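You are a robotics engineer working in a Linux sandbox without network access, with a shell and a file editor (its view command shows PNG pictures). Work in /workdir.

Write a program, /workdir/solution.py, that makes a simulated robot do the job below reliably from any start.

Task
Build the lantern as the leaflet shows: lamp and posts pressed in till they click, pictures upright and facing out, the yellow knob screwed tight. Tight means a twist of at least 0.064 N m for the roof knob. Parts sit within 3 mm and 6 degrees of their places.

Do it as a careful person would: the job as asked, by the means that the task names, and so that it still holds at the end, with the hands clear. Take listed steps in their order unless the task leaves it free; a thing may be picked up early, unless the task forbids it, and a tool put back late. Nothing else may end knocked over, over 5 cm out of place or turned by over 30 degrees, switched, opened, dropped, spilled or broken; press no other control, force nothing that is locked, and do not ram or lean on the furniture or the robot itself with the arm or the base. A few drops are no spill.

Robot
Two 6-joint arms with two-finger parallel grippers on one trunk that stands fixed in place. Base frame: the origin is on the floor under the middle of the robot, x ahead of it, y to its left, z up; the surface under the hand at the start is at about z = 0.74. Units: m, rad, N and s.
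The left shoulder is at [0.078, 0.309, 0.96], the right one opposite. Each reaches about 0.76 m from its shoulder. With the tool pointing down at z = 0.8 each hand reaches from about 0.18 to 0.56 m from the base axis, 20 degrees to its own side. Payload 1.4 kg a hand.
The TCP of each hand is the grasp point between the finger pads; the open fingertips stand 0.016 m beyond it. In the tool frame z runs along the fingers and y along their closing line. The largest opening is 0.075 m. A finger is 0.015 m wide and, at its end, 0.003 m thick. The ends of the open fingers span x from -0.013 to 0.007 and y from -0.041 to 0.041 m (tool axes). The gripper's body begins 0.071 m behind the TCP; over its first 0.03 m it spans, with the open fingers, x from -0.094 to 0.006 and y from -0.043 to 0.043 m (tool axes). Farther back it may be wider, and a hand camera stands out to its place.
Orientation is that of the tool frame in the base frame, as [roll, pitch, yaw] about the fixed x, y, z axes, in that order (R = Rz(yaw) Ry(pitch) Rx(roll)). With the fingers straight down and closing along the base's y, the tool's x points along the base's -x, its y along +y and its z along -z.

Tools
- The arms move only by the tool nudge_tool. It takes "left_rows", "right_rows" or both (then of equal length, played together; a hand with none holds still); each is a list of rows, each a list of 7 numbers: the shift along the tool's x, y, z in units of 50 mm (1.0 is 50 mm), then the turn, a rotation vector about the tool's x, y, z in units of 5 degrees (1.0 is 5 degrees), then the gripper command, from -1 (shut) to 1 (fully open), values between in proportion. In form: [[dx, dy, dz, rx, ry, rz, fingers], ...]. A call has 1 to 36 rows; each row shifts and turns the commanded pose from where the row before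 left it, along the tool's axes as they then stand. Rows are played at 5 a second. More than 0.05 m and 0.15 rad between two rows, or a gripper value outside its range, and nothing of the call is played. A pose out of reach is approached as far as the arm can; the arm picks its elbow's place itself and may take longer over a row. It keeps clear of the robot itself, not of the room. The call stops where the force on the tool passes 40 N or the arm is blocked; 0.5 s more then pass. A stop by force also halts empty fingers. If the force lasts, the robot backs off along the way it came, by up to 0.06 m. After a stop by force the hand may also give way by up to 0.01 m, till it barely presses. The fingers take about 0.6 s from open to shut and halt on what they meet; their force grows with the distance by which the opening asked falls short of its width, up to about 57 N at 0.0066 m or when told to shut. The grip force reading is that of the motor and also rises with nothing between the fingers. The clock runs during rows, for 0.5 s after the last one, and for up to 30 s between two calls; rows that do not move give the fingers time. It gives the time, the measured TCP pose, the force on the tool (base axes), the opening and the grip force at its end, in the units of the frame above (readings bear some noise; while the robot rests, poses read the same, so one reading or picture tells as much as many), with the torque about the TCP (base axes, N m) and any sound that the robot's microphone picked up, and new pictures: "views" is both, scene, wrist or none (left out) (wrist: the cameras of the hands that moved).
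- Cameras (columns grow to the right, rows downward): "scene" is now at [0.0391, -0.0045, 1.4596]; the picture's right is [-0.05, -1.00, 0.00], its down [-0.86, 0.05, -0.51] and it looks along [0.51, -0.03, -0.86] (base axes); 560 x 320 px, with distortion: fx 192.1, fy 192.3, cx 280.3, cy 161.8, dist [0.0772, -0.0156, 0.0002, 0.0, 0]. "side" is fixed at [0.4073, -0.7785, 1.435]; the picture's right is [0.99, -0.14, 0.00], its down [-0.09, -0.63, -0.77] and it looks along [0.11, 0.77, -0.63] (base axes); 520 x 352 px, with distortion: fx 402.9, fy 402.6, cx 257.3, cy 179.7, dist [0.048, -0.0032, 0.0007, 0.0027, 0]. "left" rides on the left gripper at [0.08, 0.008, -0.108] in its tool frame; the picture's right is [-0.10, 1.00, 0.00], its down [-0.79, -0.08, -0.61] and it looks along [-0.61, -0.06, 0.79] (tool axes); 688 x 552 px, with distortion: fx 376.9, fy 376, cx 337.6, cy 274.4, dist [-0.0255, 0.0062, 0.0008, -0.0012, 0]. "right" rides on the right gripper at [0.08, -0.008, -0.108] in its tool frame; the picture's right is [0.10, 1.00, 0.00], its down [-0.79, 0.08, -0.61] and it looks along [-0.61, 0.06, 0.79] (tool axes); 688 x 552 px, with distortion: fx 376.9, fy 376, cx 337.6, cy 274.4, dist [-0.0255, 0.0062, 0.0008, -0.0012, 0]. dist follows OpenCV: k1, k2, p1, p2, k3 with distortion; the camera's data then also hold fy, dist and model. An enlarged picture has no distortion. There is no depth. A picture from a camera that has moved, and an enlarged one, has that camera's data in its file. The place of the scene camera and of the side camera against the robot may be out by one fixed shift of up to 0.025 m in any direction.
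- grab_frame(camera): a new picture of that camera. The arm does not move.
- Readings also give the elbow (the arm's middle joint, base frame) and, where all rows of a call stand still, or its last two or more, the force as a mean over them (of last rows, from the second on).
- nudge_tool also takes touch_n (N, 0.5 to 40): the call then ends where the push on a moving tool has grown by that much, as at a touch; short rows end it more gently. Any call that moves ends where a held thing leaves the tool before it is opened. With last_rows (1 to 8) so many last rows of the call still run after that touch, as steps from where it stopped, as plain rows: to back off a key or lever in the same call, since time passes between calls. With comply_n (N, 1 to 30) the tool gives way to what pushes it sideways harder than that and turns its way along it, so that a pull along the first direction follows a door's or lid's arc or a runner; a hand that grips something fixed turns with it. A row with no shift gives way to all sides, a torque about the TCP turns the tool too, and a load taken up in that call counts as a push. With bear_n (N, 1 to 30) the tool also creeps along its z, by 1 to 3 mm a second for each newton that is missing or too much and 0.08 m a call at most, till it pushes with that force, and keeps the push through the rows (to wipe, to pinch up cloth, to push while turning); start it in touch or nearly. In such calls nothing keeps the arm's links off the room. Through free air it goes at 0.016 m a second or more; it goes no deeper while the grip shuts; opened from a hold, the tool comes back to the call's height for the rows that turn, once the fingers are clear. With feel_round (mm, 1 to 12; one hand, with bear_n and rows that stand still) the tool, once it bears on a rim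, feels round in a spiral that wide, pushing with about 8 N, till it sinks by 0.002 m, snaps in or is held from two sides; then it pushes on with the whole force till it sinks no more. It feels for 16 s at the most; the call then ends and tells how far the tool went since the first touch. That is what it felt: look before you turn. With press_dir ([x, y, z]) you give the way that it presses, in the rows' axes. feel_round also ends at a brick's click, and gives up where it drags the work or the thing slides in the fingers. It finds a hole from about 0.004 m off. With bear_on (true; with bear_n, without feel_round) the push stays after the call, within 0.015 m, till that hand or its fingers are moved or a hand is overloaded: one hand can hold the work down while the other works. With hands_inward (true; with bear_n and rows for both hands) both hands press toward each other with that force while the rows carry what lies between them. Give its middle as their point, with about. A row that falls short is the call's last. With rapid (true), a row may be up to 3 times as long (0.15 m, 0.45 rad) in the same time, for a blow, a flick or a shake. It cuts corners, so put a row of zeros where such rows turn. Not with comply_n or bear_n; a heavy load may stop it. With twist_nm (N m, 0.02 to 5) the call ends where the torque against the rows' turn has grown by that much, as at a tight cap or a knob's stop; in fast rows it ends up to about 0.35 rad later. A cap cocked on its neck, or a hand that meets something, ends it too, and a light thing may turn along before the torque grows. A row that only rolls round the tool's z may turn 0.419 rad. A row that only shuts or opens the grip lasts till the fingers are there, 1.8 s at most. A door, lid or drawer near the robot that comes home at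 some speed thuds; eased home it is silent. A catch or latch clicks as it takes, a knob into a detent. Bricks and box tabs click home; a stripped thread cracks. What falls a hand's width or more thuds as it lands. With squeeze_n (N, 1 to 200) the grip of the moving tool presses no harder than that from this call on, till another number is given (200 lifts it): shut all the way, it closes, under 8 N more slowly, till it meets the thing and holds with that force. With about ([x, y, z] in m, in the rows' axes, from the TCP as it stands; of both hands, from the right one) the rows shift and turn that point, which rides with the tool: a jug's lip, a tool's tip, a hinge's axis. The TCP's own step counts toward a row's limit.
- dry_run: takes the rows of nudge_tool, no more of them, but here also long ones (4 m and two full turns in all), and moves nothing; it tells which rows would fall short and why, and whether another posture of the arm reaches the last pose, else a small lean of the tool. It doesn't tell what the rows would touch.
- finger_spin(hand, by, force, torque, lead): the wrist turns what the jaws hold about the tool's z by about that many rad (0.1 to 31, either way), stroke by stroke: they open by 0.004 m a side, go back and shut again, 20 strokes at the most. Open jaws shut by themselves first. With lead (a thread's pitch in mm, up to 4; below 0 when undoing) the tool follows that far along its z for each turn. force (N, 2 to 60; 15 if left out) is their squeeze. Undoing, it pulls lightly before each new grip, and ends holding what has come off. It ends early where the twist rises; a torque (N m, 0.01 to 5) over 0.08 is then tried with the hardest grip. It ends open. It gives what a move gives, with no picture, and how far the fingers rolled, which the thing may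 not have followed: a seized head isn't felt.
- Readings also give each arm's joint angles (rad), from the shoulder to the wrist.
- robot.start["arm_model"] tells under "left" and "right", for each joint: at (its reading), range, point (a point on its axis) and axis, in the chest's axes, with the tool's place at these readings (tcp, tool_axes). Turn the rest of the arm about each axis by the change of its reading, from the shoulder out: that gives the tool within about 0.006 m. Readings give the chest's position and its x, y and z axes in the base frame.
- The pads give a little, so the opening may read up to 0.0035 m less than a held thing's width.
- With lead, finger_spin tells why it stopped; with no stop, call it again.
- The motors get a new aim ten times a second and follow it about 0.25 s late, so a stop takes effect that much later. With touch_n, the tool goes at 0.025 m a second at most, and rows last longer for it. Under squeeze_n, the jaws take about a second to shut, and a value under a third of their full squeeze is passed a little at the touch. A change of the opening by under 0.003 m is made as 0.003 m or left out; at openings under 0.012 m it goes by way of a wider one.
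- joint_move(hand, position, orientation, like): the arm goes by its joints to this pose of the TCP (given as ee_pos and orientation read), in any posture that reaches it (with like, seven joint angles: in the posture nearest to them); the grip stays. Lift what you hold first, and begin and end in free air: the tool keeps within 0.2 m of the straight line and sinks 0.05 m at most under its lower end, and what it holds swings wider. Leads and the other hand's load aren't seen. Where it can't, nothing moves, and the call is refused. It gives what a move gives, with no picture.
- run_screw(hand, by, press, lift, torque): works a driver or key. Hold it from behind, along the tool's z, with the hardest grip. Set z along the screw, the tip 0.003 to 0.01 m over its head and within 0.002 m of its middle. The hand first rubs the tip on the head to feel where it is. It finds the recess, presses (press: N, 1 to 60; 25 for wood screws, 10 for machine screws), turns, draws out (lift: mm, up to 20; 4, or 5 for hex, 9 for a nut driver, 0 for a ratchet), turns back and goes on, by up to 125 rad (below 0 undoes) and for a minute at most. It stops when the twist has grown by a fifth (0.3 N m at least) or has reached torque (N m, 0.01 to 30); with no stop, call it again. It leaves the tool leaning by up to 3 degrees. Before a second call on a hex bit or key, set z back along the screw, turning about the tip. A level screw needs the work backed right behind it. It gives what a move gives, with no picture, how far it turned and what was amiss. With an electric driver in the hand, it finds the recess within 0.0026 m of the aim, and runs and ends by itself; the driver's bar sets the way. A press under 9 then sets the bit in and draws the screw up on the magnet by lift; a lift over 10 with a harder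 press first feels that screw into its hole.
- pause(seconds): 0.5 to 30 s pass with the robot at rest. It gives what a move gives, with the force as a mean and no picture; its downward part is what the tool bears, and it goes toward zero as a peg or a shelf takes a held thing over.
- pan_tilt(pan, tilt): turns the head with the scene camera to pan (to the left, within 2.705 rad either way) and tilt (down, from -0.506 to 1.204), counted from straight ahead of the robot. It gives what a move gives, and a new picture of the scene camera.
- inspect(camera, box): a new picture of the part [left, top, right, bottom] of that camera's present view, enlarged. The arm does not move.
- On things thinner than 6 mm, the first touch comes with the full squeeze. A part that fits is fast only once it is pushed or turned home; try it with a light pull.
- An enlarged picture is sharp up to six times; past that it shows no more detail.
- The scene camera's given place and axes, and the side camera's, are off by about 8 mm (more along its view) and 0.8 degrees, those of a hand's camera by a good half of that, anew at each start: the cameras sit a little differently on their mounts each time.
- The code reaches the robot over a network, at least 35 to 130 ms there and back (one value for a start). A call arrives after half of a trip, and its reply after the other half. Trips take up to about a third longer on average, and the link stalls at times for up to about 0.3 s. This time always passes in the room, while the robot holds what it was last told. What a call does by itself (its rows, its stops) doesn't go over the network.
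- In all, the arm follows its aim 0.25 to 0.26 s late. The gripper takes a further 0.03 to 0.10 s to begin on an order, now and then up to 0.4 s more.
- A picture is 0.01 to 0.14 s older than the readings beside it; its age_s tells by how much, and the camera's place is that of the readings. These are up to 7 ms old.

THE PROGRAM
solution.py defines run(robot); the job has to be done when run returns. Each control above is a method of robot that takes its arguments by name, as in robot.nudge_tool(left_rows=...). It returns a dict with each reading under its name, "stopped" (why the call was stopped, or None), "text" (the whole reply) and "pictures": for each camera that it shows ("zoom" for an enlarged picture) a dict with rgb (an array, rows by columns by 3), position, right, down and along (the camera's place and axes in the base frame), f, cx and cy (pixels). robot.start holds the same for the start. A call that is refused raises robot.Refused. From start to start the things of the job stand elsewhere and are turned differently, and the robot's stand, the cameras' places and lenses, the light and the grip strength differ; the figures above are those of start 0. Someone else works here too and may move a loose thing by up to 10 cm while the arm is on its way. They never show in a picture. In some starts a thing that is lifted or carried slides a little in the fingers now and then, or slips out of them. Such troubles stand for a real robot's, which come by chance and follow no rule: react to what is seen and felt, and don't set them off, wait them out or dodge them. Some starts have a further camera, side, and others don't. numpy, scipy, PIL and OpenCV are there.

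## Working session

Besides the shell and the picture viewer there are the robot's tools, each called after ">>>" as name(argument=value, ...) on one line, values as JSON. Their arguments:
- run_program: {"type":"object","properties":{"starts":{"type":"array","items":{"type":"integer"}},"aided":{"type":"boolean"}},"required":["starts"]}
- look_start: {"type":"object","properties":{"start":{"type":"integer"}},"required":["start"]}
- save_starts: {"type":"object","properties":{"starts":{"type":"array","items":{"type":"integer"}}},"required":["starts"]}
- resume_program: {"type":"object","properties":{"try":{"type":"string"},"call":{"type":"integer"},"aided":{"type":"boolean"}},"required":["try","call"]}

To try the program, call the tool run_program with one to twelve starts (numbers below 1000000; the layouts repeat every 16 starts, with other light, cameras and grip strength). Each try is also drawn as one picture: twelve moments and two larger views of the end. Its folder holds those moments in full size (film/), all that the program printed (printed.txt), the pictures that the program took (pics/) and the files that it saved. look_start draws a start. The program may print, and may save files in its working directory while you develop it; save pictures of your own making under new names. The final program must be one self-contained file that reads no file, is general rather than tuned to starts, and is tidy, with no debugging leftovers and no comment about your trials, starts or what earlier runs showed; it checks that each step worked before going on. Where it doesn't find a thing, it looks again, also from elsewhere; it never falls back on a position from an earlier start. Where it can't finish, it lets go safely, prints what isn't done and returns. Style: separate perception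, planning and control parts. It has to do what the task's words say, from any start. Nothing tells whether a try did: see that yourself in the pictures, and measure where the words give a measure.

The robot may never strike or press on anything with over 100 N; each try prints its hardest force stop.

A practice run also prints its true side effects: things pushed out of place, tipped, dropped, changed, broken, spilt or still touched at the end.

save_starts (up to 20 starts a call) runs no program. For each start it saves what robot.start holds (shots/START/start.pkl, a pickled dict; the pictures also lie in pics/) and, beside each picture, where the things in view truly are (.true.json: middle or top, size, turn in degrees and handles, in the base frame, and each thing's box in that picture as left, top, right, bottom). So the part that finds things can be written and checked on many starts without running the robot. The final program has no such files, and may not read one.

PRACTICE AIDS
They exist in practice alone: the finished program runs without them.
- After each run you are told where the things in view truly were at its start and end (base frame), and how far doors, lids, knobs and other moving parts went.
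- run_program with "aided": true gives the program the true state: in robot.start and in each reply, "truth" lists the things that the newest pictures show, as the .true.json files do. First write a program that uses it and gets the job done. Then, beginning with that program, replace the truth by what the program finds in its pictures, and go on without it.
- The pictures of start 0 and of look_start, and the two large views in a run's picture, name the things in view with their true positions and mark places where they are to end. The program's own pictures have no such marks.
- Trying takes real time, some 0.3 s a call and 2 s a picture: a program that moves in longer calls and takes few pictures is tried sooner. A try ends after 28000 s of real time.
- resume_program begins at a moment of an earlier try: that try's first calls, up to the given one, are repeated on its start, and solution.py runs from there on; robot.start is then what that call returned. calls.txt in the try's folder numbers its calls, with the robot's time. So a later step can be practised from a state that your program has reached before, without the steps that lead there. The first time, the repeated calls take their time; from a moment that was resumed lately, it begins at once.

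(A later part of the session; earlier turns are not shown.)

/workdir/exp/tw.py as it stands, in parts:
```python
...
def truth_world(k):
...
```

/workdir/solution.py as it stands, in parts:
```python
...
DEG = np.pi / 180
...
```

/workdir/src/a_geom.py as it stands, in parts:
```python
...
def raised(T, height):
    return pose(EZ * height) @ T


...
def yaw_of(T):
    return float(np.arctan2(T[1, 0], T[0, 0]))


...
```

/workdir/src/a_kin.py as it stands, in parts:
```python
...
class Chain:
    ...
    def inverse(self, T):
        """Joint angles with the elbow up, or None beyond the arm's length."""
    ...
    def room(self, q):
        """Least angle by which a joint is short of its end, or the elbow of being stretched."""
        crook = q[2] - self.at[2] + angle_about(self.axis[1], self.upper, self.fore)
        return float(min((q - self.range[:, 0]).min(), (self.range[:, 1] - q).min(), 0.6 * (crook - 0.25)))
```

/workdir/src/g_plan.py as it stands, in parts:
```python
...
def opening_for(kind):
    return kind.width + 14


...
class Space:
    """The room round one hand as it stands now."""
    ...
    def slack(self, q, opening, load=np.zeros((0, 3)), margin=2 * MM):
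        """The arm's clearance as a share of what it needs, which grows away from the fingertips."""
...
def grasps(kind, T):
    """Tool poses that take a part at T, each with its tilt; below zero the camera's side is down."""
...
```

```bash
cd /workdir && cat exp/lib.py exp/kin0.py exp/dbg.py exp/tw.py exp/t_cal.py exp/arm.py mont.py; ls runs shots/0 shots/0/pics; nproc; free -g
```

```text
import glob as _g
for _f in sorted(_g.glob('/workdir/src/[a-h]_*.py'))+['/workdir/exp/kin0.py','/workdir/exp/dbg.py']:
    exec(compile(open(_f).read(),_f,'exec'))
def read_pose(r,side):
    return pose(r[side+'_ee_pos'],Rotation.from_euler('xyz',r[side+'_orientation']).as_matrix())
def read_q(r,side):
    return np.array(r[side+'_joint angles'])[[0,1,3,4,5,6]]
DOWN=np.diag([-1.,1,-1])
def tool(p,yaw=0,tilt=0):
    return pose(p,rot(EZ*yaw*DEG)@rot(-EY*tilt*DEG)@DOWN)
def rows_between(A,B,g,step=0.045,ang=0.14,n=None):
    x=twist(inv(A)@B)
    n=n or max(1,int(np.ceil(max(norm(x[:3])/step,norm(x[3:])/ang))))
    out=[];P=A
    for i in range(1,n+1):
        Q=blend(A,B,i/n); d=twist(inv(P)@Q); P=Q
        out.append([float(v) for v in np.r_[d[:3]/0.05,d[3:]/(5*DEG),g]])
    return out
import pickle,json,glob,time
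np.set_printoptions(precision=2,suppress=True,linewidth=200)
def draw(view,matches,scale=1,crop=False):
    im=cv2.resize(view.rgb,None,fx=scale,fy=scale,interpolation=cv2.INTER_CUBIC).copy(); allp=[]
    for m,T in matches:
        if not len(m.local): continue
        e,_=m.errors(T); px=view.project(apply(T,m.local)); allp.append(px)
        for p,w,ee in zip(px,m.weight,e):
            c=(0,255,0) if w>0 and abs(ee)<1.2 else (255,0,255) if w>0 else (0,80,255)
            cv2.circle(im,tuple(((p+.5)*scale*16-8).round().astype(int)),20,c,-1,cv2.LINE_AA,4)
    if crop and allp:
        p=np.vstack(allp)*scale; a=np.maximum(p.min(0)-30,0).astype(int); b=(p.max(0)+30).astype(int); im=im[a[1]:b[1],a[0]:b[0]]
    return im
def sheet(ims,cols=3,w=600,h=None,out='/workdir/pics/m.png'):
    h=h or int(w*.8); rows=(len(ims)+cols-1)//cols; M=np.zeros((rows*h,cols*w,3),np.uint8)
    for k,i in enumerate(ims):
        s=min(w/i.shape[1],h/i.shape[0]); i=cv2.resize(i,(int(i.shape[1]*s),int(i.shape[0]*s)),interpolation=cv2.INTER_AREA if s<1 else cv2.INTER_CUBIC)
        M[k//cols*h:k//cols*h+i.shape[0],k%cols*w:k%cols*w+i.shape[1]]=i
    cv2.imwrite(out,M[:,:,::-1])
def load_view(f,cam='x'):
    p=json.load(open(f.replace('.png','.json'))); p['rgb']=cv2.imread(f)[:,:,::-1].copy(); return View(cam,p)
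def cov(mm,deg):
    return np.diag(np.r_[np.ones(3)*np.array(mm)*MM,np.ones(3)*np.array(deg)*DEG]**2)
def fit_dims(make,d0,data,iters=5,reach=5,free=None,C=None):
    """data: list of [view,T,covers]; joint least squares over poses and dims"""
    d=dict(d0); keys=free or list(d)
    for it in range(iters):
        sh=make(**d); r=max(2,reach*.65**it); H=np.eye(len(keys))*0.5; g=np.zeros(len(keys))
        shs=[make(**{**d,k:d[k]+1e-3}) for k in keys]
        from scipy.spatial import cKDTree
        dP=[]
        for s2 in shs:
            dist,j=cKDTree(s2.points).query(sh.points); dP.append(np.where(dist[:,None]<1e-5,(s2.points[j]-sh.points)/1e-3,0))
        tree=cKDTree(sh.points); keep=[]
        for item in data:
            v,T,cv=item
            m=EdgeMatch(v,sh,T,r,cv); e,J=m.errors(T); w=m.weight/(1+(e/(r*.4))**2)**2
            idx=tree.query(m.local)[1]
            Jd=np.array([(J[:,:3]*p[idx]).sum(1) for p in dP]).T
            A=(J.T*w)@J+np.linalg.inv(C if C is not None else cov(3,1)); B=(J.T*w)@Jd; a=J.T@(w*e)
            H+=(Jd.T*w)@Jd-B.T@np.linalg.solve(A,B); g+=Jd.T@(w*e)-B.T@np.linalg.solve(A,a); keep.append((A,B,a))
        dd=-np.linalg.solve(H,g)
        for item,(A,B,a) in zip(data,keep): item[1]=item[1]@untwist(-np.linalg.solve(A,a+B@dd))
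        for k,x in zip(keys,dd): d[k]+=x
    sd=np.sqrt(np.diag(np.linalg.inv(H)))*.5
    print({k:'%.2f+-%.2f'%(d[k],s) for k,s in zip(keys,sd)})
    return d
exec(open('/workdir/exp/lib.py').read())
LEAF={0:(.73,-.1,-72),3:(.73,-.14,-97),5:(.70,.03,-90),6:(.69,.04,-88),7:(.7,.03,-90),10:(.7,-.15,-88),11:(.69,-.25,-80)}
def truth_world(k):
    s=pickle.load(open(f'/workdir/shots/{k}/start.pkl','rb')); w=World(s); th={}
    for f in glob.glob(f'/workdir/shots/{k}/pics/*.true.json'):
        for t in json.load(open(f))['things']: th[t['name'],tuple(t['centre'])]=t
    g=lambda n:[t for (m,_),t in th.items() if m==n]
    def put(b,c,yaw,way=None): b.put(Frame(pose([c[0],c[1],TABLE],rot(EZ*yaw*DEG))@(b.kind.rests[0] if way is None else way))); b.known=True
    for b,n in ((w.base,'lantern base'),(w.roof,'lantern roof')): t=g(n)[0]; put(b,t['centre'],t['yaw'])
    t=g('candle lamp')[0]; put(w.lamp,t['centre'],t['yaw'],lying(18.2,17))
    t=g('roof knob')[0]; put(w.knob,t['centre'],t['yaw'],lying(12.3,17))
    L=g('leaflet'); c=(*L[0]['centre'][:2],L[0]['yaw']) if L else LEAF[k]; put(w.leaflet,c,c[2]+90,at(-96,0,0))
    for rack,parts,n in ((w.post_rack,w.posts,'corner post'),(w.panel_rack,w.panels,'picture panel')):
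        C=np.array([t['centre'] for t in g(n)]); 
        if len(C)<4: print('only',len(C),n)
        put(rack,(C.min(0)+C.max(0))/2,0)
        for p,sl in zip(parts,rack.kind.slots): p.put(Frame(sl),rack); p.known=True
    put(w.stand,w.post_rack.T[:2,3]+(-.1,-.06),0)
    for side,h in w.hands.items():
        w.cameras[side]=Body(w.belief,inv(read_pose(s,side))@View(side,s['pictures'][side]).pose,spread(1,1),h)
        h.errors[0,3]=-.04; h.arrive(h.inverse(parking(h)),np.zeros(6),.075)
    return w,Planner(w,lambda p:(p[...,0]>.225)&(p[...,1]<.42))
def show(m,w=None):
    if m.hand is None: return 'none'
    g=m.grasp; return '%s c=%.1f tilt %.0f yaw %.0f -> %s %.0f %s'%(m.hand.side,m.cost,angle_about(g[:3,1],-EZ,g[:3,2])/DEG,np.arctan2(-g[0,1],g[1,1])/DEG,m.goal[:3,3],yaw_of(m.goal)/DEG,'' if m.final else 'STAGE')
if __name__=='__main__':
  for k in range(16):
    w,pl=truth_world(k)
    for th,goals in ((w.lamp,lambda:[w.base.T@q for q in QUARTERS]),(w.knob,lambda:pl.resting_places(w.knob,np.eye(4)))):
        for i in range(3):
            t=time.time()
            try: m=pl.next_move(th,goals())
            except Setback as e: print(k,e); break
            print(k,th.kind.name,show(m),'%.1fs'%(time.time()-t)); th.put(Frame(m.goal))
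            if m.final: break
exec(open('/workdir/exp/lib.py').read())
np.set_printoptions(precision=1)
class R:
    def grab_frame(s,camera): return s.r
for run in ('2','18'):
  s,log=pickle.load(open(f'runs/006_start{run}/log.pkl','rb'))
  w=World(s); rb=R(); rb.r=s; ey=Eyes(rb,w)
  w.base.put(Frame(pose([.35,-.02,.766],rot(EZ*-35*DEG)))); w.base.loosen(spread((15,15,.1),(.1,.1,1.5)),w.base.T); w.base.known=True
  for side in ('right','left'):
    t=time.time(); print(ey.mount_wrist(side),time.time()-t); h=w.hands[side]
    for tag,sd,cmd,r in log:
        if sd!=side or tag!='cal': continue
        q=read_q(r,side); h.arrive(q,np.tanh((h.chain.inverse(cmd)-q)/.004),r[side+'_width'])
        v=View(side,r['pictures'][side]); a=w.base.frame(w.cameras[side]); t=time.time()
        C=w.belief.covariance(a); F=ey.fit(v,BASE.shape,a.T,C,ey.covers(v,w.base)); su=w.belief.surprise(*Sighting(F,BASE.shape).terms(a))
        ok=ey.measure(v,w.base); print(ok,'%.2f %5.1f'%(F.share,su),twist(inv(a.T)@F.pose)*1e3,np.sqrt(np.diag(C))*1e3,'%.2f'%(time.time()-t))
    print(h.errors*1e3,twist(h.stance())*1e3)
exec(open('/workdir/exp/lib.py').read())
from scipy.optimize import least_squares
np.set_printoptions(precision=1)
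def mk(top=114,h=14,p=42.72,hw=10.8,cw=12.8):
    return Shape([Solid(block(top,top,(-h,0)),'brown'),Solid(block(122,122,(-26,-h)),'brown')],[(0,0,0,cw)]+[(a*p,b*p,0,hw) for a in(-1,1) for b in(-1,1)],spacing=4*MM)
sh=mk()
B=pose([.345,-.028,.766],rot(EZ*-36*DEG))
for run in ('2','18'):
  s,log=pickle.load(open(f'runs/006_start{run}/log.pkl','rb'))
  for side in ('right','left'):
    ch=Chain(s['arm_model'][side],np.array([0,0,.96])); D=[]
    for tag,sd,cmd,r in log:
        if sd!=side or tag!='cal': continue
        v=View(side,r['pictures'][side]); M=read_pose(r,side)
        F=Fit(v,sh,inv(v.pose)@B,cov(15,5),40); F=Fit(v,sh,F.pose,cov(15,5),6)
        if F.share<.75: continue
        X=inv(M)@v.pose; q=ch.ik(M,read_q(r,side))
        Tt=B@inv(F.pose)@inv(X)
        D.append((q,M,X,F.pose,ch.ik(cmd,q)-q,F.share))
        if run=='2' and side=='right': print('%.2f'%F.share,'q',q/DEG,'dp',(Tt[:3,3]-M[:3,3])*1e3,'dR',rotvec(Tt[:3,:3]@M[:3,:3].T)*1e3)
    X=D[0][2]
    def grav(q):
        T,J=ch.fk(q,True); return np.array([0,J[2,1],J[2,2],J[2,3],J[2,4],0])
    def res(x,mode):
        out=[]
        for q,M,_,P,lag,_ in D:
            dq=x[:6].copy()
            if mode>0: dq+=x[15:21]*grav(q)
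            if mode>1: dq+=x[21:27]*np.tanh(lag/.004)
            C=ch.fk(q+dq)@X@untwist(x[6:12]); Bb=B@untwist(np.r_[x[12:14],0,0,0,x[14]])
            Bb=untwist(x[27:33])@Bb if mode>2 else Bb
            out.append(twist(inv(Bb)@C@P)*[1e3,1e3,1e3,300,300,300])
        return np.r_[np.ravel(out),x/np.r_[[.05]*6,[.005]*3,[.01]*3,.0005,.0005,.008,[.1]*6,[.02]*6,[.01]*3,[.03]*3]*.5]
    for mode in range(4):
        o=least_squares(res,np.zeros(33),args=(mode,)); e=o.fun[:-33].reshape(-1,6)
        print(run,side,mode,len(D),'rms',np.sqrt((e**2).mean(0)),'off',o.x[:6]*1e3,'mnt',o.x[6:12]*1e3,'g',o.x[16:20]*1e3,'bl',o.x[21:27]*1e3,'w',o.x[27:]*1e3)
import sys
from PIL import Image, ImageDraw
def mont(fs,out,cols=3,w=None):
    ims=[Image.open(f).convert('RGB') for f in fs]
    W=w or max(i.width for i in ims)
    ims=[i.resize((W,int(i.height*W/i.width)),Image.LANCZOS) for i in ims]
    H=max(i.height for i in ims)
    M=Image.new('RGB',(cols*W,((len(ims)+cols-1)//cols)*H))
    for k,(i,f) in enumerate(zip(ims,fs)):
        ImageDraw.Draw(i).text((3,3),f.split('/')[-1],fill=(255,0,255))
        M.paste(i,((k%cols)*W,(k//cols)*H))
    M.save(out)
if __name__=='__main__':
    mont(sys.argv[3:],'/workdir/pics/m.png',int(sys.argv[1]),int(sys.argv[2]) or None)
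runs:
002_start3
003_start0
004_start0
005_start0
006_start18
006_start2
007_start0
008_start0
008_start5
009_start0
010_start0

shots/0:
pics
start.pkl

shots/0/pics:
000_left.json
000_left.png
000_left.true.json
000_right.json
000_right.png
000_right.true.json
000_scene.json
000_scene.png
000_scene.true.json
000_side.json
000_side.png
000_side.true.json
2
               total        used        free      shared  buff/cache   available
Mem:               3           0           3           0           0           3
Swap:              0           0           0
```

View /workdir/start0/pics/000_scene.png

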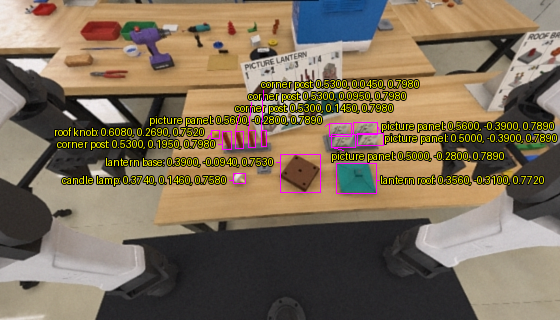

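View /workdir/start0/pics/000_side.png

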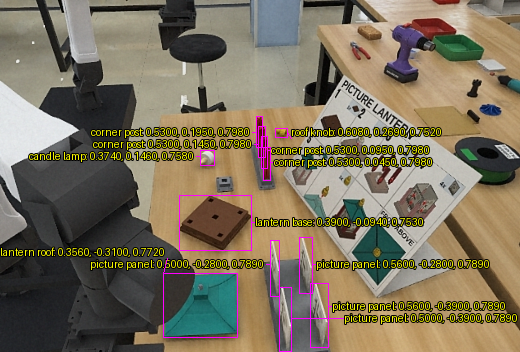

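```bash
cd /workdir && cat exp/e5.py exp/e6.py; cat runs/008_start0/printed.txt | head -80; python -c "
import pickle
s=pickle.load(open('shots/0/start.pkl','rb'))
print(s.keys()); print(s['arm_model']['left'])"
```

```text
import pickle,time
def run(robot):
    np.set_printoptions(precision=1,suppress=True,linewidth=200)
    s=robot.start; last=s
    cmd={k:read_pose(s,k) for k in ('left','right')}; log=[]; grip={'left':1,'right':1}
    V={k:View(k,s['pictures'][k]) for k in s['pictures']}
    X={k:inv(read_pose(s,k))@V[k].pose for k in cmd}
    ch={k:Chain(s['arm_model'][k],pose([0,0,.96])) for k in cmd}
    def go(side,T,n=0,g=None):
        nonlocal last
        if g is not None: grip[side]=g
        A=T
        for i in range(n+1):
            last=robot.nudge_tool(**{side+'_rows':rows_between(cmd[side],A,grip[side],.03,.12)+[[0,0,0,0,0,0,grip[side]]]}); cmd[side]=A
            A=pose(T[:3,3]-read_pose(last,side)[:3,3])@A
        print(side,'%.2f'%ch[side].room(T),twist(inv(T)@read_pose(last,side))*1e3,last[side+'_width'],last[side+'_contact_force'],[l for l in last['text'].split('\n') if l.split(':')[0] not in s and 'allow' not in l and 'mean' not in l])
    def zoom(tag,cam,P,rad):
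        C=read_pose(last,cam)@X[cam] if cam in X else V[cam].pose
        c=apply(inv(C),P); uv=V[cam].project(c); k=rad/c[2]*V[cam].f
        box=np.r_[np.maximum(uv-k,0),np.minimum(uv+k,V[cam].size)].astype(int).tolist()
        try: z=robot.inspect(camera=cam, box=box)
        except robot.Refused as e: print(tag,e); return
        log.append((tag,cam,{k:v for k,v in last.items() if k!='pictures'},z['pictures']['zoom'],z['truth']))
    L=[.374,.146,.758]
    for yaw in (-130,-80,-40,30):
        go('left',tool([L[0],L[1],.87],yaw)); zoom('lamp','left',L,.033)
    zoom('stand','left',[.43,.06,.75],.04)
    K=[.608,.269,.752]
    go('left',tool([.5,.27,.93],0,10))
    go('left',tool([.58,.31,.87],0,20)); zoom('knob','left',K,.025)
    go('left',tool([.58,.30,.86],0,15)@turn(EZ*-55*DEG)); zoom('knob','left',K,.025)
    go('left',tool([.52,.195,.9],0,20)); zoom('post','left',[.53,.195,.8],.055);zoom('posttop','left',[.53,.195,.85],.022); zoom('rack','left',[.53,.12,.78],.13)
    go('left',tool([.53,.195,.835],0,20),2)
    go('left',cmd['left'],g=-1); zoom('held','left',[.53,.195,.81],.06)
    go('left',pose([0,0,.04])@cmd['left']); zoom('held','left',[.53,.195,.85],.06)
    go('left',tool([.33,.06,1.0],-50,20))
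    go('right',tool([.3,-.25,.95],45,20))
    go('right',tool([.3,-.06,.9],70,45)); zoom('peg','right',[.33,.06,.92],.03); zoom('peg','right',[.33,.06,.96],.065)
    go('left',tool([.33,.09,.91],-20,0)); zoom('hand','right',[.36,.08,.96],.1)
    go('left',tool([.33,.12,.97],-50,20))
    go('right',tool([.33,-.25,.95],0,0))
    go('right',tool([.48,-.33,.93],0,10)); zoom('panels','right',[.53,-.335,.78],.13)
    go('right',tool([.48,-.28,.9],60,0));go('right',tool([.5,-.28,.87],90,0)); zoom('panels','right',[.53,-.3,.78],.11)
    go('right',tool([.356,-.31,.9],-4,0)); zoom('roof','right',[.356,-.31,.76],.09)
    go('right',tool([.356,-.31,.83],-4,0)); zoom('stud','right',[.356,-.31,.795],.025)
    go('right',tool([.356,-.313,.791],-4,0),2)
    go('right',cmd['right'],g=-1); zoom('heldroof','right',[.356,-.31,.76],.1)
    go('right',tool([.356,-.31,.93],-4,0))
    go('left',tool([.3,.2,.92],-80,30))
    go('right',tool([.33,-.12,.95],80,0)); zoom('roofside','left',[.33,-.12,.92],.1)
    go('right',tool([.33,-.1,.95],80,45)); zoom('under','left',apply(cmd['right'],[0,0,.04]),.1)
    go('right',tool([.33,-.1,.95],80,80)); zoom('under','left',apply(cmd['right'],[0,0,.04]),.1)
    pickle.dump((s,log),open('log.pkl','wb'))
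import pickle,time
def run(robot):
    np.set_printoptions(precision=1,suppress=True,linewidth=200)
    s=robot.start; last=s
    log=[]; grip={'left':-1,'right':-1}
    print(list(s)); s=last=robot.pause(seconds=.5);cmd={k:read_pose(s,k) for k in ('left','right')}
    V={k:View(k,robot.grab_frame(camera=k)['pictures'][k]) for k in cmd}
    X={k:inv(read_pose(s,k))@V[k].pose for k in cmd}
    ch={k:Chain(pickle.load(open('/workdir/shots/0/start.pkl','rb'))['arm_model'][k],pose([0,0,.96])) for k in cmd}
    def go(side,T,n=0,g=None):
        nonlocal last
        if g is not None: grip[side]=g
        A=T
        for i in range(n+1):
            last=robot.nudge_tool(**{side+'_rows':rows_between(cmd[side],A,grip[side],.03,.12)+[[0,0,0,0,0,0,grip[side]]]}); cmd[side]=A
            A=pose(T[:3,3]-read_pose(last,side)[:3,3])@A
        print(side,'%.2f'%ch[side].room(T),twist(inv(T)@read_pose(last,side))*1e3,last[side+'_width'],last[side+'_contact_force'],[l for l in last['text'].split('\n') if l.split(':')[0] not in s and 'allow' not in l and 'mean' not in l])
    def zoom(tag,cam,P,rad):
        C=read_pose(last,cam)@X[cam] if cam in X else V[cam].pose
        c=apply(inv(C),P); uv=V[cam].project(c); k=rad/c[2]*V[cam].f
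        box=np.r_[np.maximum(uv-k,0),np.minimum(uv+k,V[cam].size)].astype(int).tolist()
        try: z=robot.inspect(camera=cam, box=box)
        except robot.Refused as e: print(tag,e); return
        log.append((tag,cam,{k:v for k,v in last.items() if k!='pictures'},z['pictures']['zoom'],z['truth']))
    go('right',tool([.33,-.08,.88],80,75)); go('left',tool([.3,.15,1.0],-85,40)); zoom('under','left',apply(cmd['right'],[0,0,.04]),.09)
    go('right',tool([.33,-.08,.88],80,40)); zoom('under','left',apply(cmd['right'],[0,0,.04]),.09)
    zoom('under','left',apply(cmd['right'],[0.05,0.05,.05]),.03)
    go('right',tool([.33,-.08,.93],80,15)); zoom('under','left',apply(cmd['right'],[0,0,.03]),.08)
    pickle.dump((s,log),open('log.pkl','wb'))
dict_keys(['stopped', 'text', 't', 'left_ee_pos', 'left_orientation', 'left_contact_force', 'left_moment', 'left_width', 'left_grip_force', 'left_joint angles', 'left_elbow', 'right_ee_pos', 'right_orientation', 'right_contact_force', 'right_moment', 'right_width', 'right_grip_force', 'right_joint angles', 'right_elbow', 'chest position', 'chest axes', 'head pan, tilt', 'pictures', 'arm_model'])
{'at': [-0.45134, 0.09913, 0.0, 1.67482, 1.37532, 1.57813, -0.44855], 'range': [[-2.58309, 3.01942], [-1.53589, 2.05949], [0.0, 0.0], [0.03491, 3.05433], [-1.53589, 1.53589], [0.03491, 3.10669], [-2.05949, 2.05949]], 'point': [[0.06, 0.3, -0.0409], [0.078, 0.3087, 0.0], [0.078, 0.3087, 0.0], [0.1015, 0.3201, 0.2627], [0.3283, 0.43, 0.272], [0.3634, 0.447, 0.1977], [0.3275, 0.4299, 0.1627]], 'axis': [[0.0, 0.0, -1.0], [-0.4362, 0.8999, 0.0], [0.0, 0.0, 0.0], [-0.4362, 0.8999, 0.0], [-0.4362, 0.8999, 0.0], [0.8998, 0.4362, -0.0077], [0.0101, -0.0033, 0.9999]], 'slides': [False, False, False, False, False, False, False], 'tcp': [0.2821, 0.4302, 0.0322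], 'tool_axes': [[-0.9999, -0.0027, 0.0101], [-0.0027, 1.0, 0.0033], [-0.0101, 0.0033, -0.9999]]}
```

```bash
cd /workdir && python - <<'E'
import json,glob
for k in range(16):
    th={}
    for f in glob.glob(f'shots/{k}/pics/*.true.json'):
        for t in json.load(open(f))['things']: th[t['name'],tuple(t['centre'])]=t
    g=lambda n:[t for (m,_),t in th.items() if m==n]
    s=lambda t:'(%.3f,%.3f %4.0f)'%(t['centre'][0],t['centre'][1],t['yaw'])
    P=g('corner post'); Q=g('picture panel')
    print(k,'base',s(g('lantern base')[0]),'roof',s(g('lantern roof')[0]),'lamp',s(g('candle lamp')[0]),'knob',s(g('roof knob')[0]),'posts x%.2f y%.3f..%.3f'%(P[0]['centre'][0],min(t['centre'][1] for t in P),max(t['centre'][1] for t in P)),'pan %.2f %.2f'%(sum(t['centre'][0] for t in Q)/len(Q),sum(t['centre'][1] for t in Q)/len(Q)))
E
```

```text
0 base (0.390,-0.094   53) roof (0.356,-0.310  -94) lamp (0.374,0.146 -130) knob (0.608,0.269  148) posts x0.53 y0.045..0.195 pan 0.53 -0.34
1 base (0.391,0.000   72) roof (0.321,-0.195   72) lamp (0.416,0.344  -90) knob (0.547,0.167   44) posts x0.48 y0.145..0.295 pan 0.48 -0.23
2 base (0.345,-0.028  -36) roof (0.337,-0.291  -97) lamp (0.487,0.035   89) knob (0.587,0.259  145) posts x0.48 y0.145..0.295 pan 0.48 -0.23
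3 base (0.367,0.247  -93) roof (0.320,-0.219 -103) lamp (0.498,-0.096  -29) knob (0.573,0.200  122) posts x0.48 y0.045..0.195 pan 0.48 -0.34
4 base (0.463,-0.048 -108) roof (0.297,-0.314 -150) lamp (0.374,0.312  142) knob (0.282,-0.070 -121) posts x0.48 y0.095..0.245 pan 0.48 -0.29
5 base (0.447,-0.018  -25) roof (0.317,-0.261  121) lamp (0.318,0.328  127) knob (0.553,0.220   58) posts x0.48 y0.145..0.295 pan 0.48 -0.23
6 base (0.489,-0.047  -81) roof (0.361,-0.308   60) lamp (0.353,0.312 -111) knob (0.331,-0.109  -93) posts x0.53 y0.095..0.245 pan 0.53 -0.29
7 base (0.422,-0.003 -107) roof (0.339,-0.241  157) lamp (0.489,0.383 -135) knob (0.536,0.079   80) posts x0.48 y0.145..0.295 pan 0.48 -0.23
8 base (0.329,-0.020  112) roof (0.301,-0.240  -48) lamp (0.480,0.034  -94) knob (0.478,-0.061    3) posts x0.48 y0.145..0.295 pan 0.48 -0.23
9 base (0.308,0.044  -23) roof (0.315,-0.209 -117) lamp (0.583,0.380  -85) knob (0.576,0.308  -37) posts x0.48 y0.145..0.295 pan 0.48 -0.23
10 base (0.383,-0.105   32) roof (0.362,-0.360  134) lamp (0.566,0.017  177) knob (0.404,0.229   44) posts x0.53 y0.095..0.245 pan 0.53 -0.29
11 base (0.475,-0.212   42) roof (0.314,-0.460 -147) lamp (0.271,-0.210  -17) knob (0.273,-0.064  -30) posts x0.48 y-0.055..0.095 pan 0.48 -0.43
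12 base (0.470,-0.229 -103) roof (0.305,-0.249    9) lamp (0.510,0.199   23) knob (0.334,0.065  -14) posts x0.48 y-0.055..0.095 pan 0.48 -0.43
13 base (0.383,-0.080  161) roof (0.286,-0.352  168) lamp (0.253,-0.192  -81) knob (0.305,0.107  -14) posts x0.48 y0.045..0.195 pan 0.48 -0.34
14 base (0.311,0.011 -161) roof (0.309,-0.231 -114) lamp (0.531,0.287   47) knob (0.242,0.135  -54) posts x0.48 y0.195..0.345 pan 0.48 -0.18
15 base (0.485,-0.007  141) roof (0.298,-0.231  -79) lamp (0.350,0.339  -46) knob (0.576,0.229  -52) posts x0.48 y0.145..0.295 pan 0.48 -0.23
```

```bash
cd /workdir && cat > exp/t_noway.py <<'E'
__name__='x'
exec(open('/workdir/exp/tw.py').read())
for k,n in ((1,'knob'),(2,'knob'),(15,'knob'),(0,'knob'),(9,'knob'),(3,'knob'),(5,'knob'),(9,'lamp'),(12,'lamp'),(14,'lamp'),(10,'lamp')):
    w,pl=truth_world(k); th=getattr(w,n)
    if n=='knob':
        for p in w.posts+[w.lamp]: p.known=False
    print(k,n,th.middle,th.T[:3,2],'leaflet',w.leaflet.T[:3,3],yaw_of(w.leaflet.T)/DEG)
    h=w.hands['left']; sp=Space(w,h,[th]); out=[]
    for T,tilt in grasps(th.kind,th.T):
        q=h.inverse(T); q2=h.inverse(raised(T,APPROACH))
        out.append('%d:(%.2f %.2f|%s)'%(tilt,sp.room(q),sp.room(q2),'-' if q is None else '%.1f'%sp.slack(q,opening_for(th.kind))))
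    print('  ',' '.join(out[:8])); print('  ',' '.join(out[8:]))
E
OMP_NUM_THREADS=1 python exp/t_noway.py
```

```text
1 knob [0.55 0.17 0.75] [0.72 0.69 0.  ] leaflet [ 0.6  -0.15  0.74] 14.0
   -52:(0.64 0.63|-1.3) -47:(0.62 0.60|-0.8) -35:(0.54 0.52|1.8) -20:(0.41 0.38|1.9) 0:(0.09 0.01|1.9) 15:(-1.00 -1.00|-) 30:(-1.00 -1.00|-) 35:(-1.00 -1.00|-)
   -52:(-1.00 -1.00|-) -47:(-1.00 -1.00|-) -35:(-1.00 -1.00|-) -20:(-0.09 -0.09|1.8) 0:(0.05 0.05|1.9) 15:(0.13 0.13|1.7) 30:(0.18 0.18|-0.4) 35:(0.20 0.20|-1.1)
2 knob [0.59 0.26 0.75] [-0.82  0.57  0.  ] leaflet [ 0.61 -0.15  0.74] 14.0
   -52:(-1.00 -1.00|-) -47:(-1.00 -1.00|-) -35:(-1.00 -1.00|-) -20:(-1.00 -1.00|-) 0:(-0.51 -0.51|1.9) 15:(-0.47 -0.47|1.9) 30:(-0.47 -0.47|-0.2) 35:(-0.49 -0.49|-1.2)
   -52:(0.78 0.77|-0.4) -47:(0.73 0.72|0.2) -35:(0.58 0.56|1.8) -20:(0.31 0.27|1.8) 0:(-1.00 -1.00|-) 15:(-1.00 -1.00|-) 30:(-1.00 -1.00|-) 35:(-1.00 -1.00|-)
15 knob [0.58 0.23 0.75] [ 0.62 -0.79  0.  ] leaflet [ 0.6  -0.04  0.74] 0.0
   -52:(0.76 0.75|0.4) -47:(0.72 0.70|1.5) -35:(0.60 0.57|1.8) -20:(0.39 0.36|1.9) 0:(-1.00 -1.00|-) 15:(-1.00 -1.00|-) 30:(-1.00 -1.00|-) 35:(-1.00 -1.00|-)
   -52:(-1.00 -1.00|-) -47:(-1.00 -1.00|-) -35:(-1.00 -1.00|-) -20:(-1.00 -1.00|-) 0:(-0.23 -0.23|1.5) 15:(-0.18 -0.18|1.9) 30:(-0.15 -0.15|-0.2) 35:(-0.16 -0.16|-1.2)
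0 knob [0.61 0.27 0.75] [-0.85  0.53  0.  ] leaflet [ 0.64 -0.13  0.74] 18.0
   -52:(-1.00 -1.00|-) -47:(-1.00 -1.00|-) -35:(-1.00 -1.00|-) -20:(-1.00 -1.00|-) 0:(-0.55 -0.55|1.9) 15:(-0.51 -0.51|1.9) 30:(-0.52 -0.52|1.9) 35:(-0.53 -0.53|0.9)
   -52:(0.72 0.72|0.4) -47:(0.67 0.66|1.8) -35:(0.50 0.48|1.8) -20:(0.16 0.10|1.8) 0:(-1.00 -1.00|-) 15:(-1.00 -1.00|-) 30:(-1.00 -1.00|-) 35:(-1.00 -1.00|-)
9 knob [0.58 0.31 0.75] [ 0.8 -0.6  0. ] leaflet [0.58 0.02 0.74] 6.0
   -52:(0.82 0.82|0.4) -47:(0.78 0.77|1.8) -35:(0.65 0.63|1.8) -20:(0.44 0.40|1.4) 0:(-1.00 -1.00|-) 15:(-1.00 -1.00|-) 30:(-1.00 -1.00|-) 35:(-1.00 -1.00|-)
   -52:(-1.00 -1.00|-) -47:(-1.00 -1.00|-) -35:(-1.00 -1.00|-) -20:(-1.00 -1.00|-) 0:(-0.35 -0.35|-0.3) 15:(-0.30 -0.30|1.9) 30:(-0.29 -0.29|1.1) 35:(-0.29 -0.29|0.2)
3 knob [0.57 0.2  0.75] [-0.53  0.85  0.  ] leaflet [ 0.63 -0.13  0.74] -7.0
   -52:(-1.00 -1.00|-) -47:(-1.00 -1.00|-) -35:(-1.00 -1.00|-) -20:(-1.00 -1.00|-) 0:(-0.21 -0.21|1.9) 15:(-0.15 -0.15|1.9) 30:(-0.13 -0.13|1.7) 35:(-0.14 -0.14|0.9)
   -52:(0.69 0.68|0.3) -47:(0.65 0.63|1.8) -35:(0.52 0.50|1.8) -20:(0.30 0.26|1.8) 0:(-1.00 -1.00|-) 15:(-1.00 -1.00|-) 30:(-1.00 -1.00|-) 35:(-1.00 -1.00|-)
5 knob [0.55 0.22 0.75] [0.53 0.85 0.  ] leaflet [0.6  0.03 0.74] 0.0
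   -52:(0.54 0.53|0.3) -47:(0.53 0.52|1.7) -35:(0.49 0.47|1.8) -20:(0.40 0.37|1.8) 0:(0.18 0.13|1.9) 15:(-1.00 -1.00|-) 30:(-1.00 -1.00|-) 35:(-1.00 -1.00|-)
   -52:(-1.00 -1.00|-) -47:(-1.00 -1.00|-) -35:(-1.00 -1.00|-) -20:(0.05 0.05|1.9) 0:(0.19 0.19|1.9) 15:(0.28 0.28|1.7) 30:(0.35 0.35|-0.2) 35:(0.37 0.37|-1.2)
9 lamp [0.58 0.38 0.76] [ 0.09 -1.    0.  ] leaflet [0.58 0.02 0.74] 6.0
   -52:(-1.00 -1.00|-) -47:(-1.00 -1.00|-) -35:(-1.00 -1.00|-) -20:(-1.00 -1.00|-) 0:(0.04 -0.10|3.3) 15:(-0.01 -1.00|1.3) 30:(-1.00 -1.00|-) 35:(-1.00 -1.00|-)
   -52:(-1.00 -1.00|-) -47:(-1.00 -1.00|-) -35:(-0.00 -1.00|-0.9) -20:(0.04 -1.00|1.2) 0:(-1.00 -1.00|-) 15:(-1.00 -1.00|-) 30:(-1.00 -1.00|-) 35:(-1.00 -1.00|-)
12 lamp [0.51 0.2  0.76] [0.92 0.39 0.  ] leaflet [ 0.61 -0.29  0.74] 9.0
   -52:(0.90 0.92|1.0) -47:(0.96 0.94|2.3) -35:(0.84 0.82|3.0) -20:(0.67 0.64|3.3) 0:(0.34 0.30|3.3) 15:(-1.00 -1.00|-) 30:(-1.00 -1.00|-) 35:(-1.00 -1.00|-)
   -52:(-1.00 -1.00|-) -47:(-1.00 -1.00|-) -35:(-1.00 -1.00|-) -20:(-0.50 -0.50|2.6) 0:(-0.39 -0.39|2.4) 15:(-0.33 -0.33|1.8) 30:(-0.30 -0.30|2.2) 35:(-0.31 -0.31|1.4)
14 lamp [0.53 0.29 0.76] [0.68 0.73 0.  ] leaflet [0.63 0.03 0.74] 1.0
   -52:(0.77 0.77|-1.3) -47:(0.84 0.82|-1.3) -35:(0.74 0.72|-1.3) -20:(0.60 0.56|-1.4) 0:(0.31 0.27|-0.1) 15:(-1.00 -1.00|-) 30:(-1.00 -1.00|-) 35:(-1.00 -1.00|-)
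   -52:(-1.00 -1.00|-) -47:(-1.00 -1.00|-) -35:(-1.00 -1.00|-) -20:(-0.28 -0.28|-1.3) 0:(-0.14 -0.14|-1.5) 15:(-0.07 -0.07|-1.1) 30:(-0.03 -0.03|-1.5) 35:(-0.02 -0.02|-1.6)
10 lamp [0.57 0.02 0.76] [-1.    0.05  0.  ] leaflet [ 0.6  -0.15  0.74] 2.0
   -52:(-1.00 -1.00|-) -47:(-1.00 -1.00|-) -35:(-1.00 -1.00|-) -20:(-1.00 -1.00|-) 0:(-1.00 -1.00|-) 15:(-0.57 -0.57|2.3) 30:(-0.58 -0.58|1.8) 35:(-0.59 -0.59|1.3)
   -52:(0.62 0.62|1.0) -47:(0.56 0.55|2.4) -35:(0.36 0.33|2.4) -20:(-1.00 -1.00|-) 0:(-1.00 -1.00|-) 15:(-1.00 -1.00|-) 30:(-1.00 -1.00|-) 35:(-1.00 -1.00|-)
```

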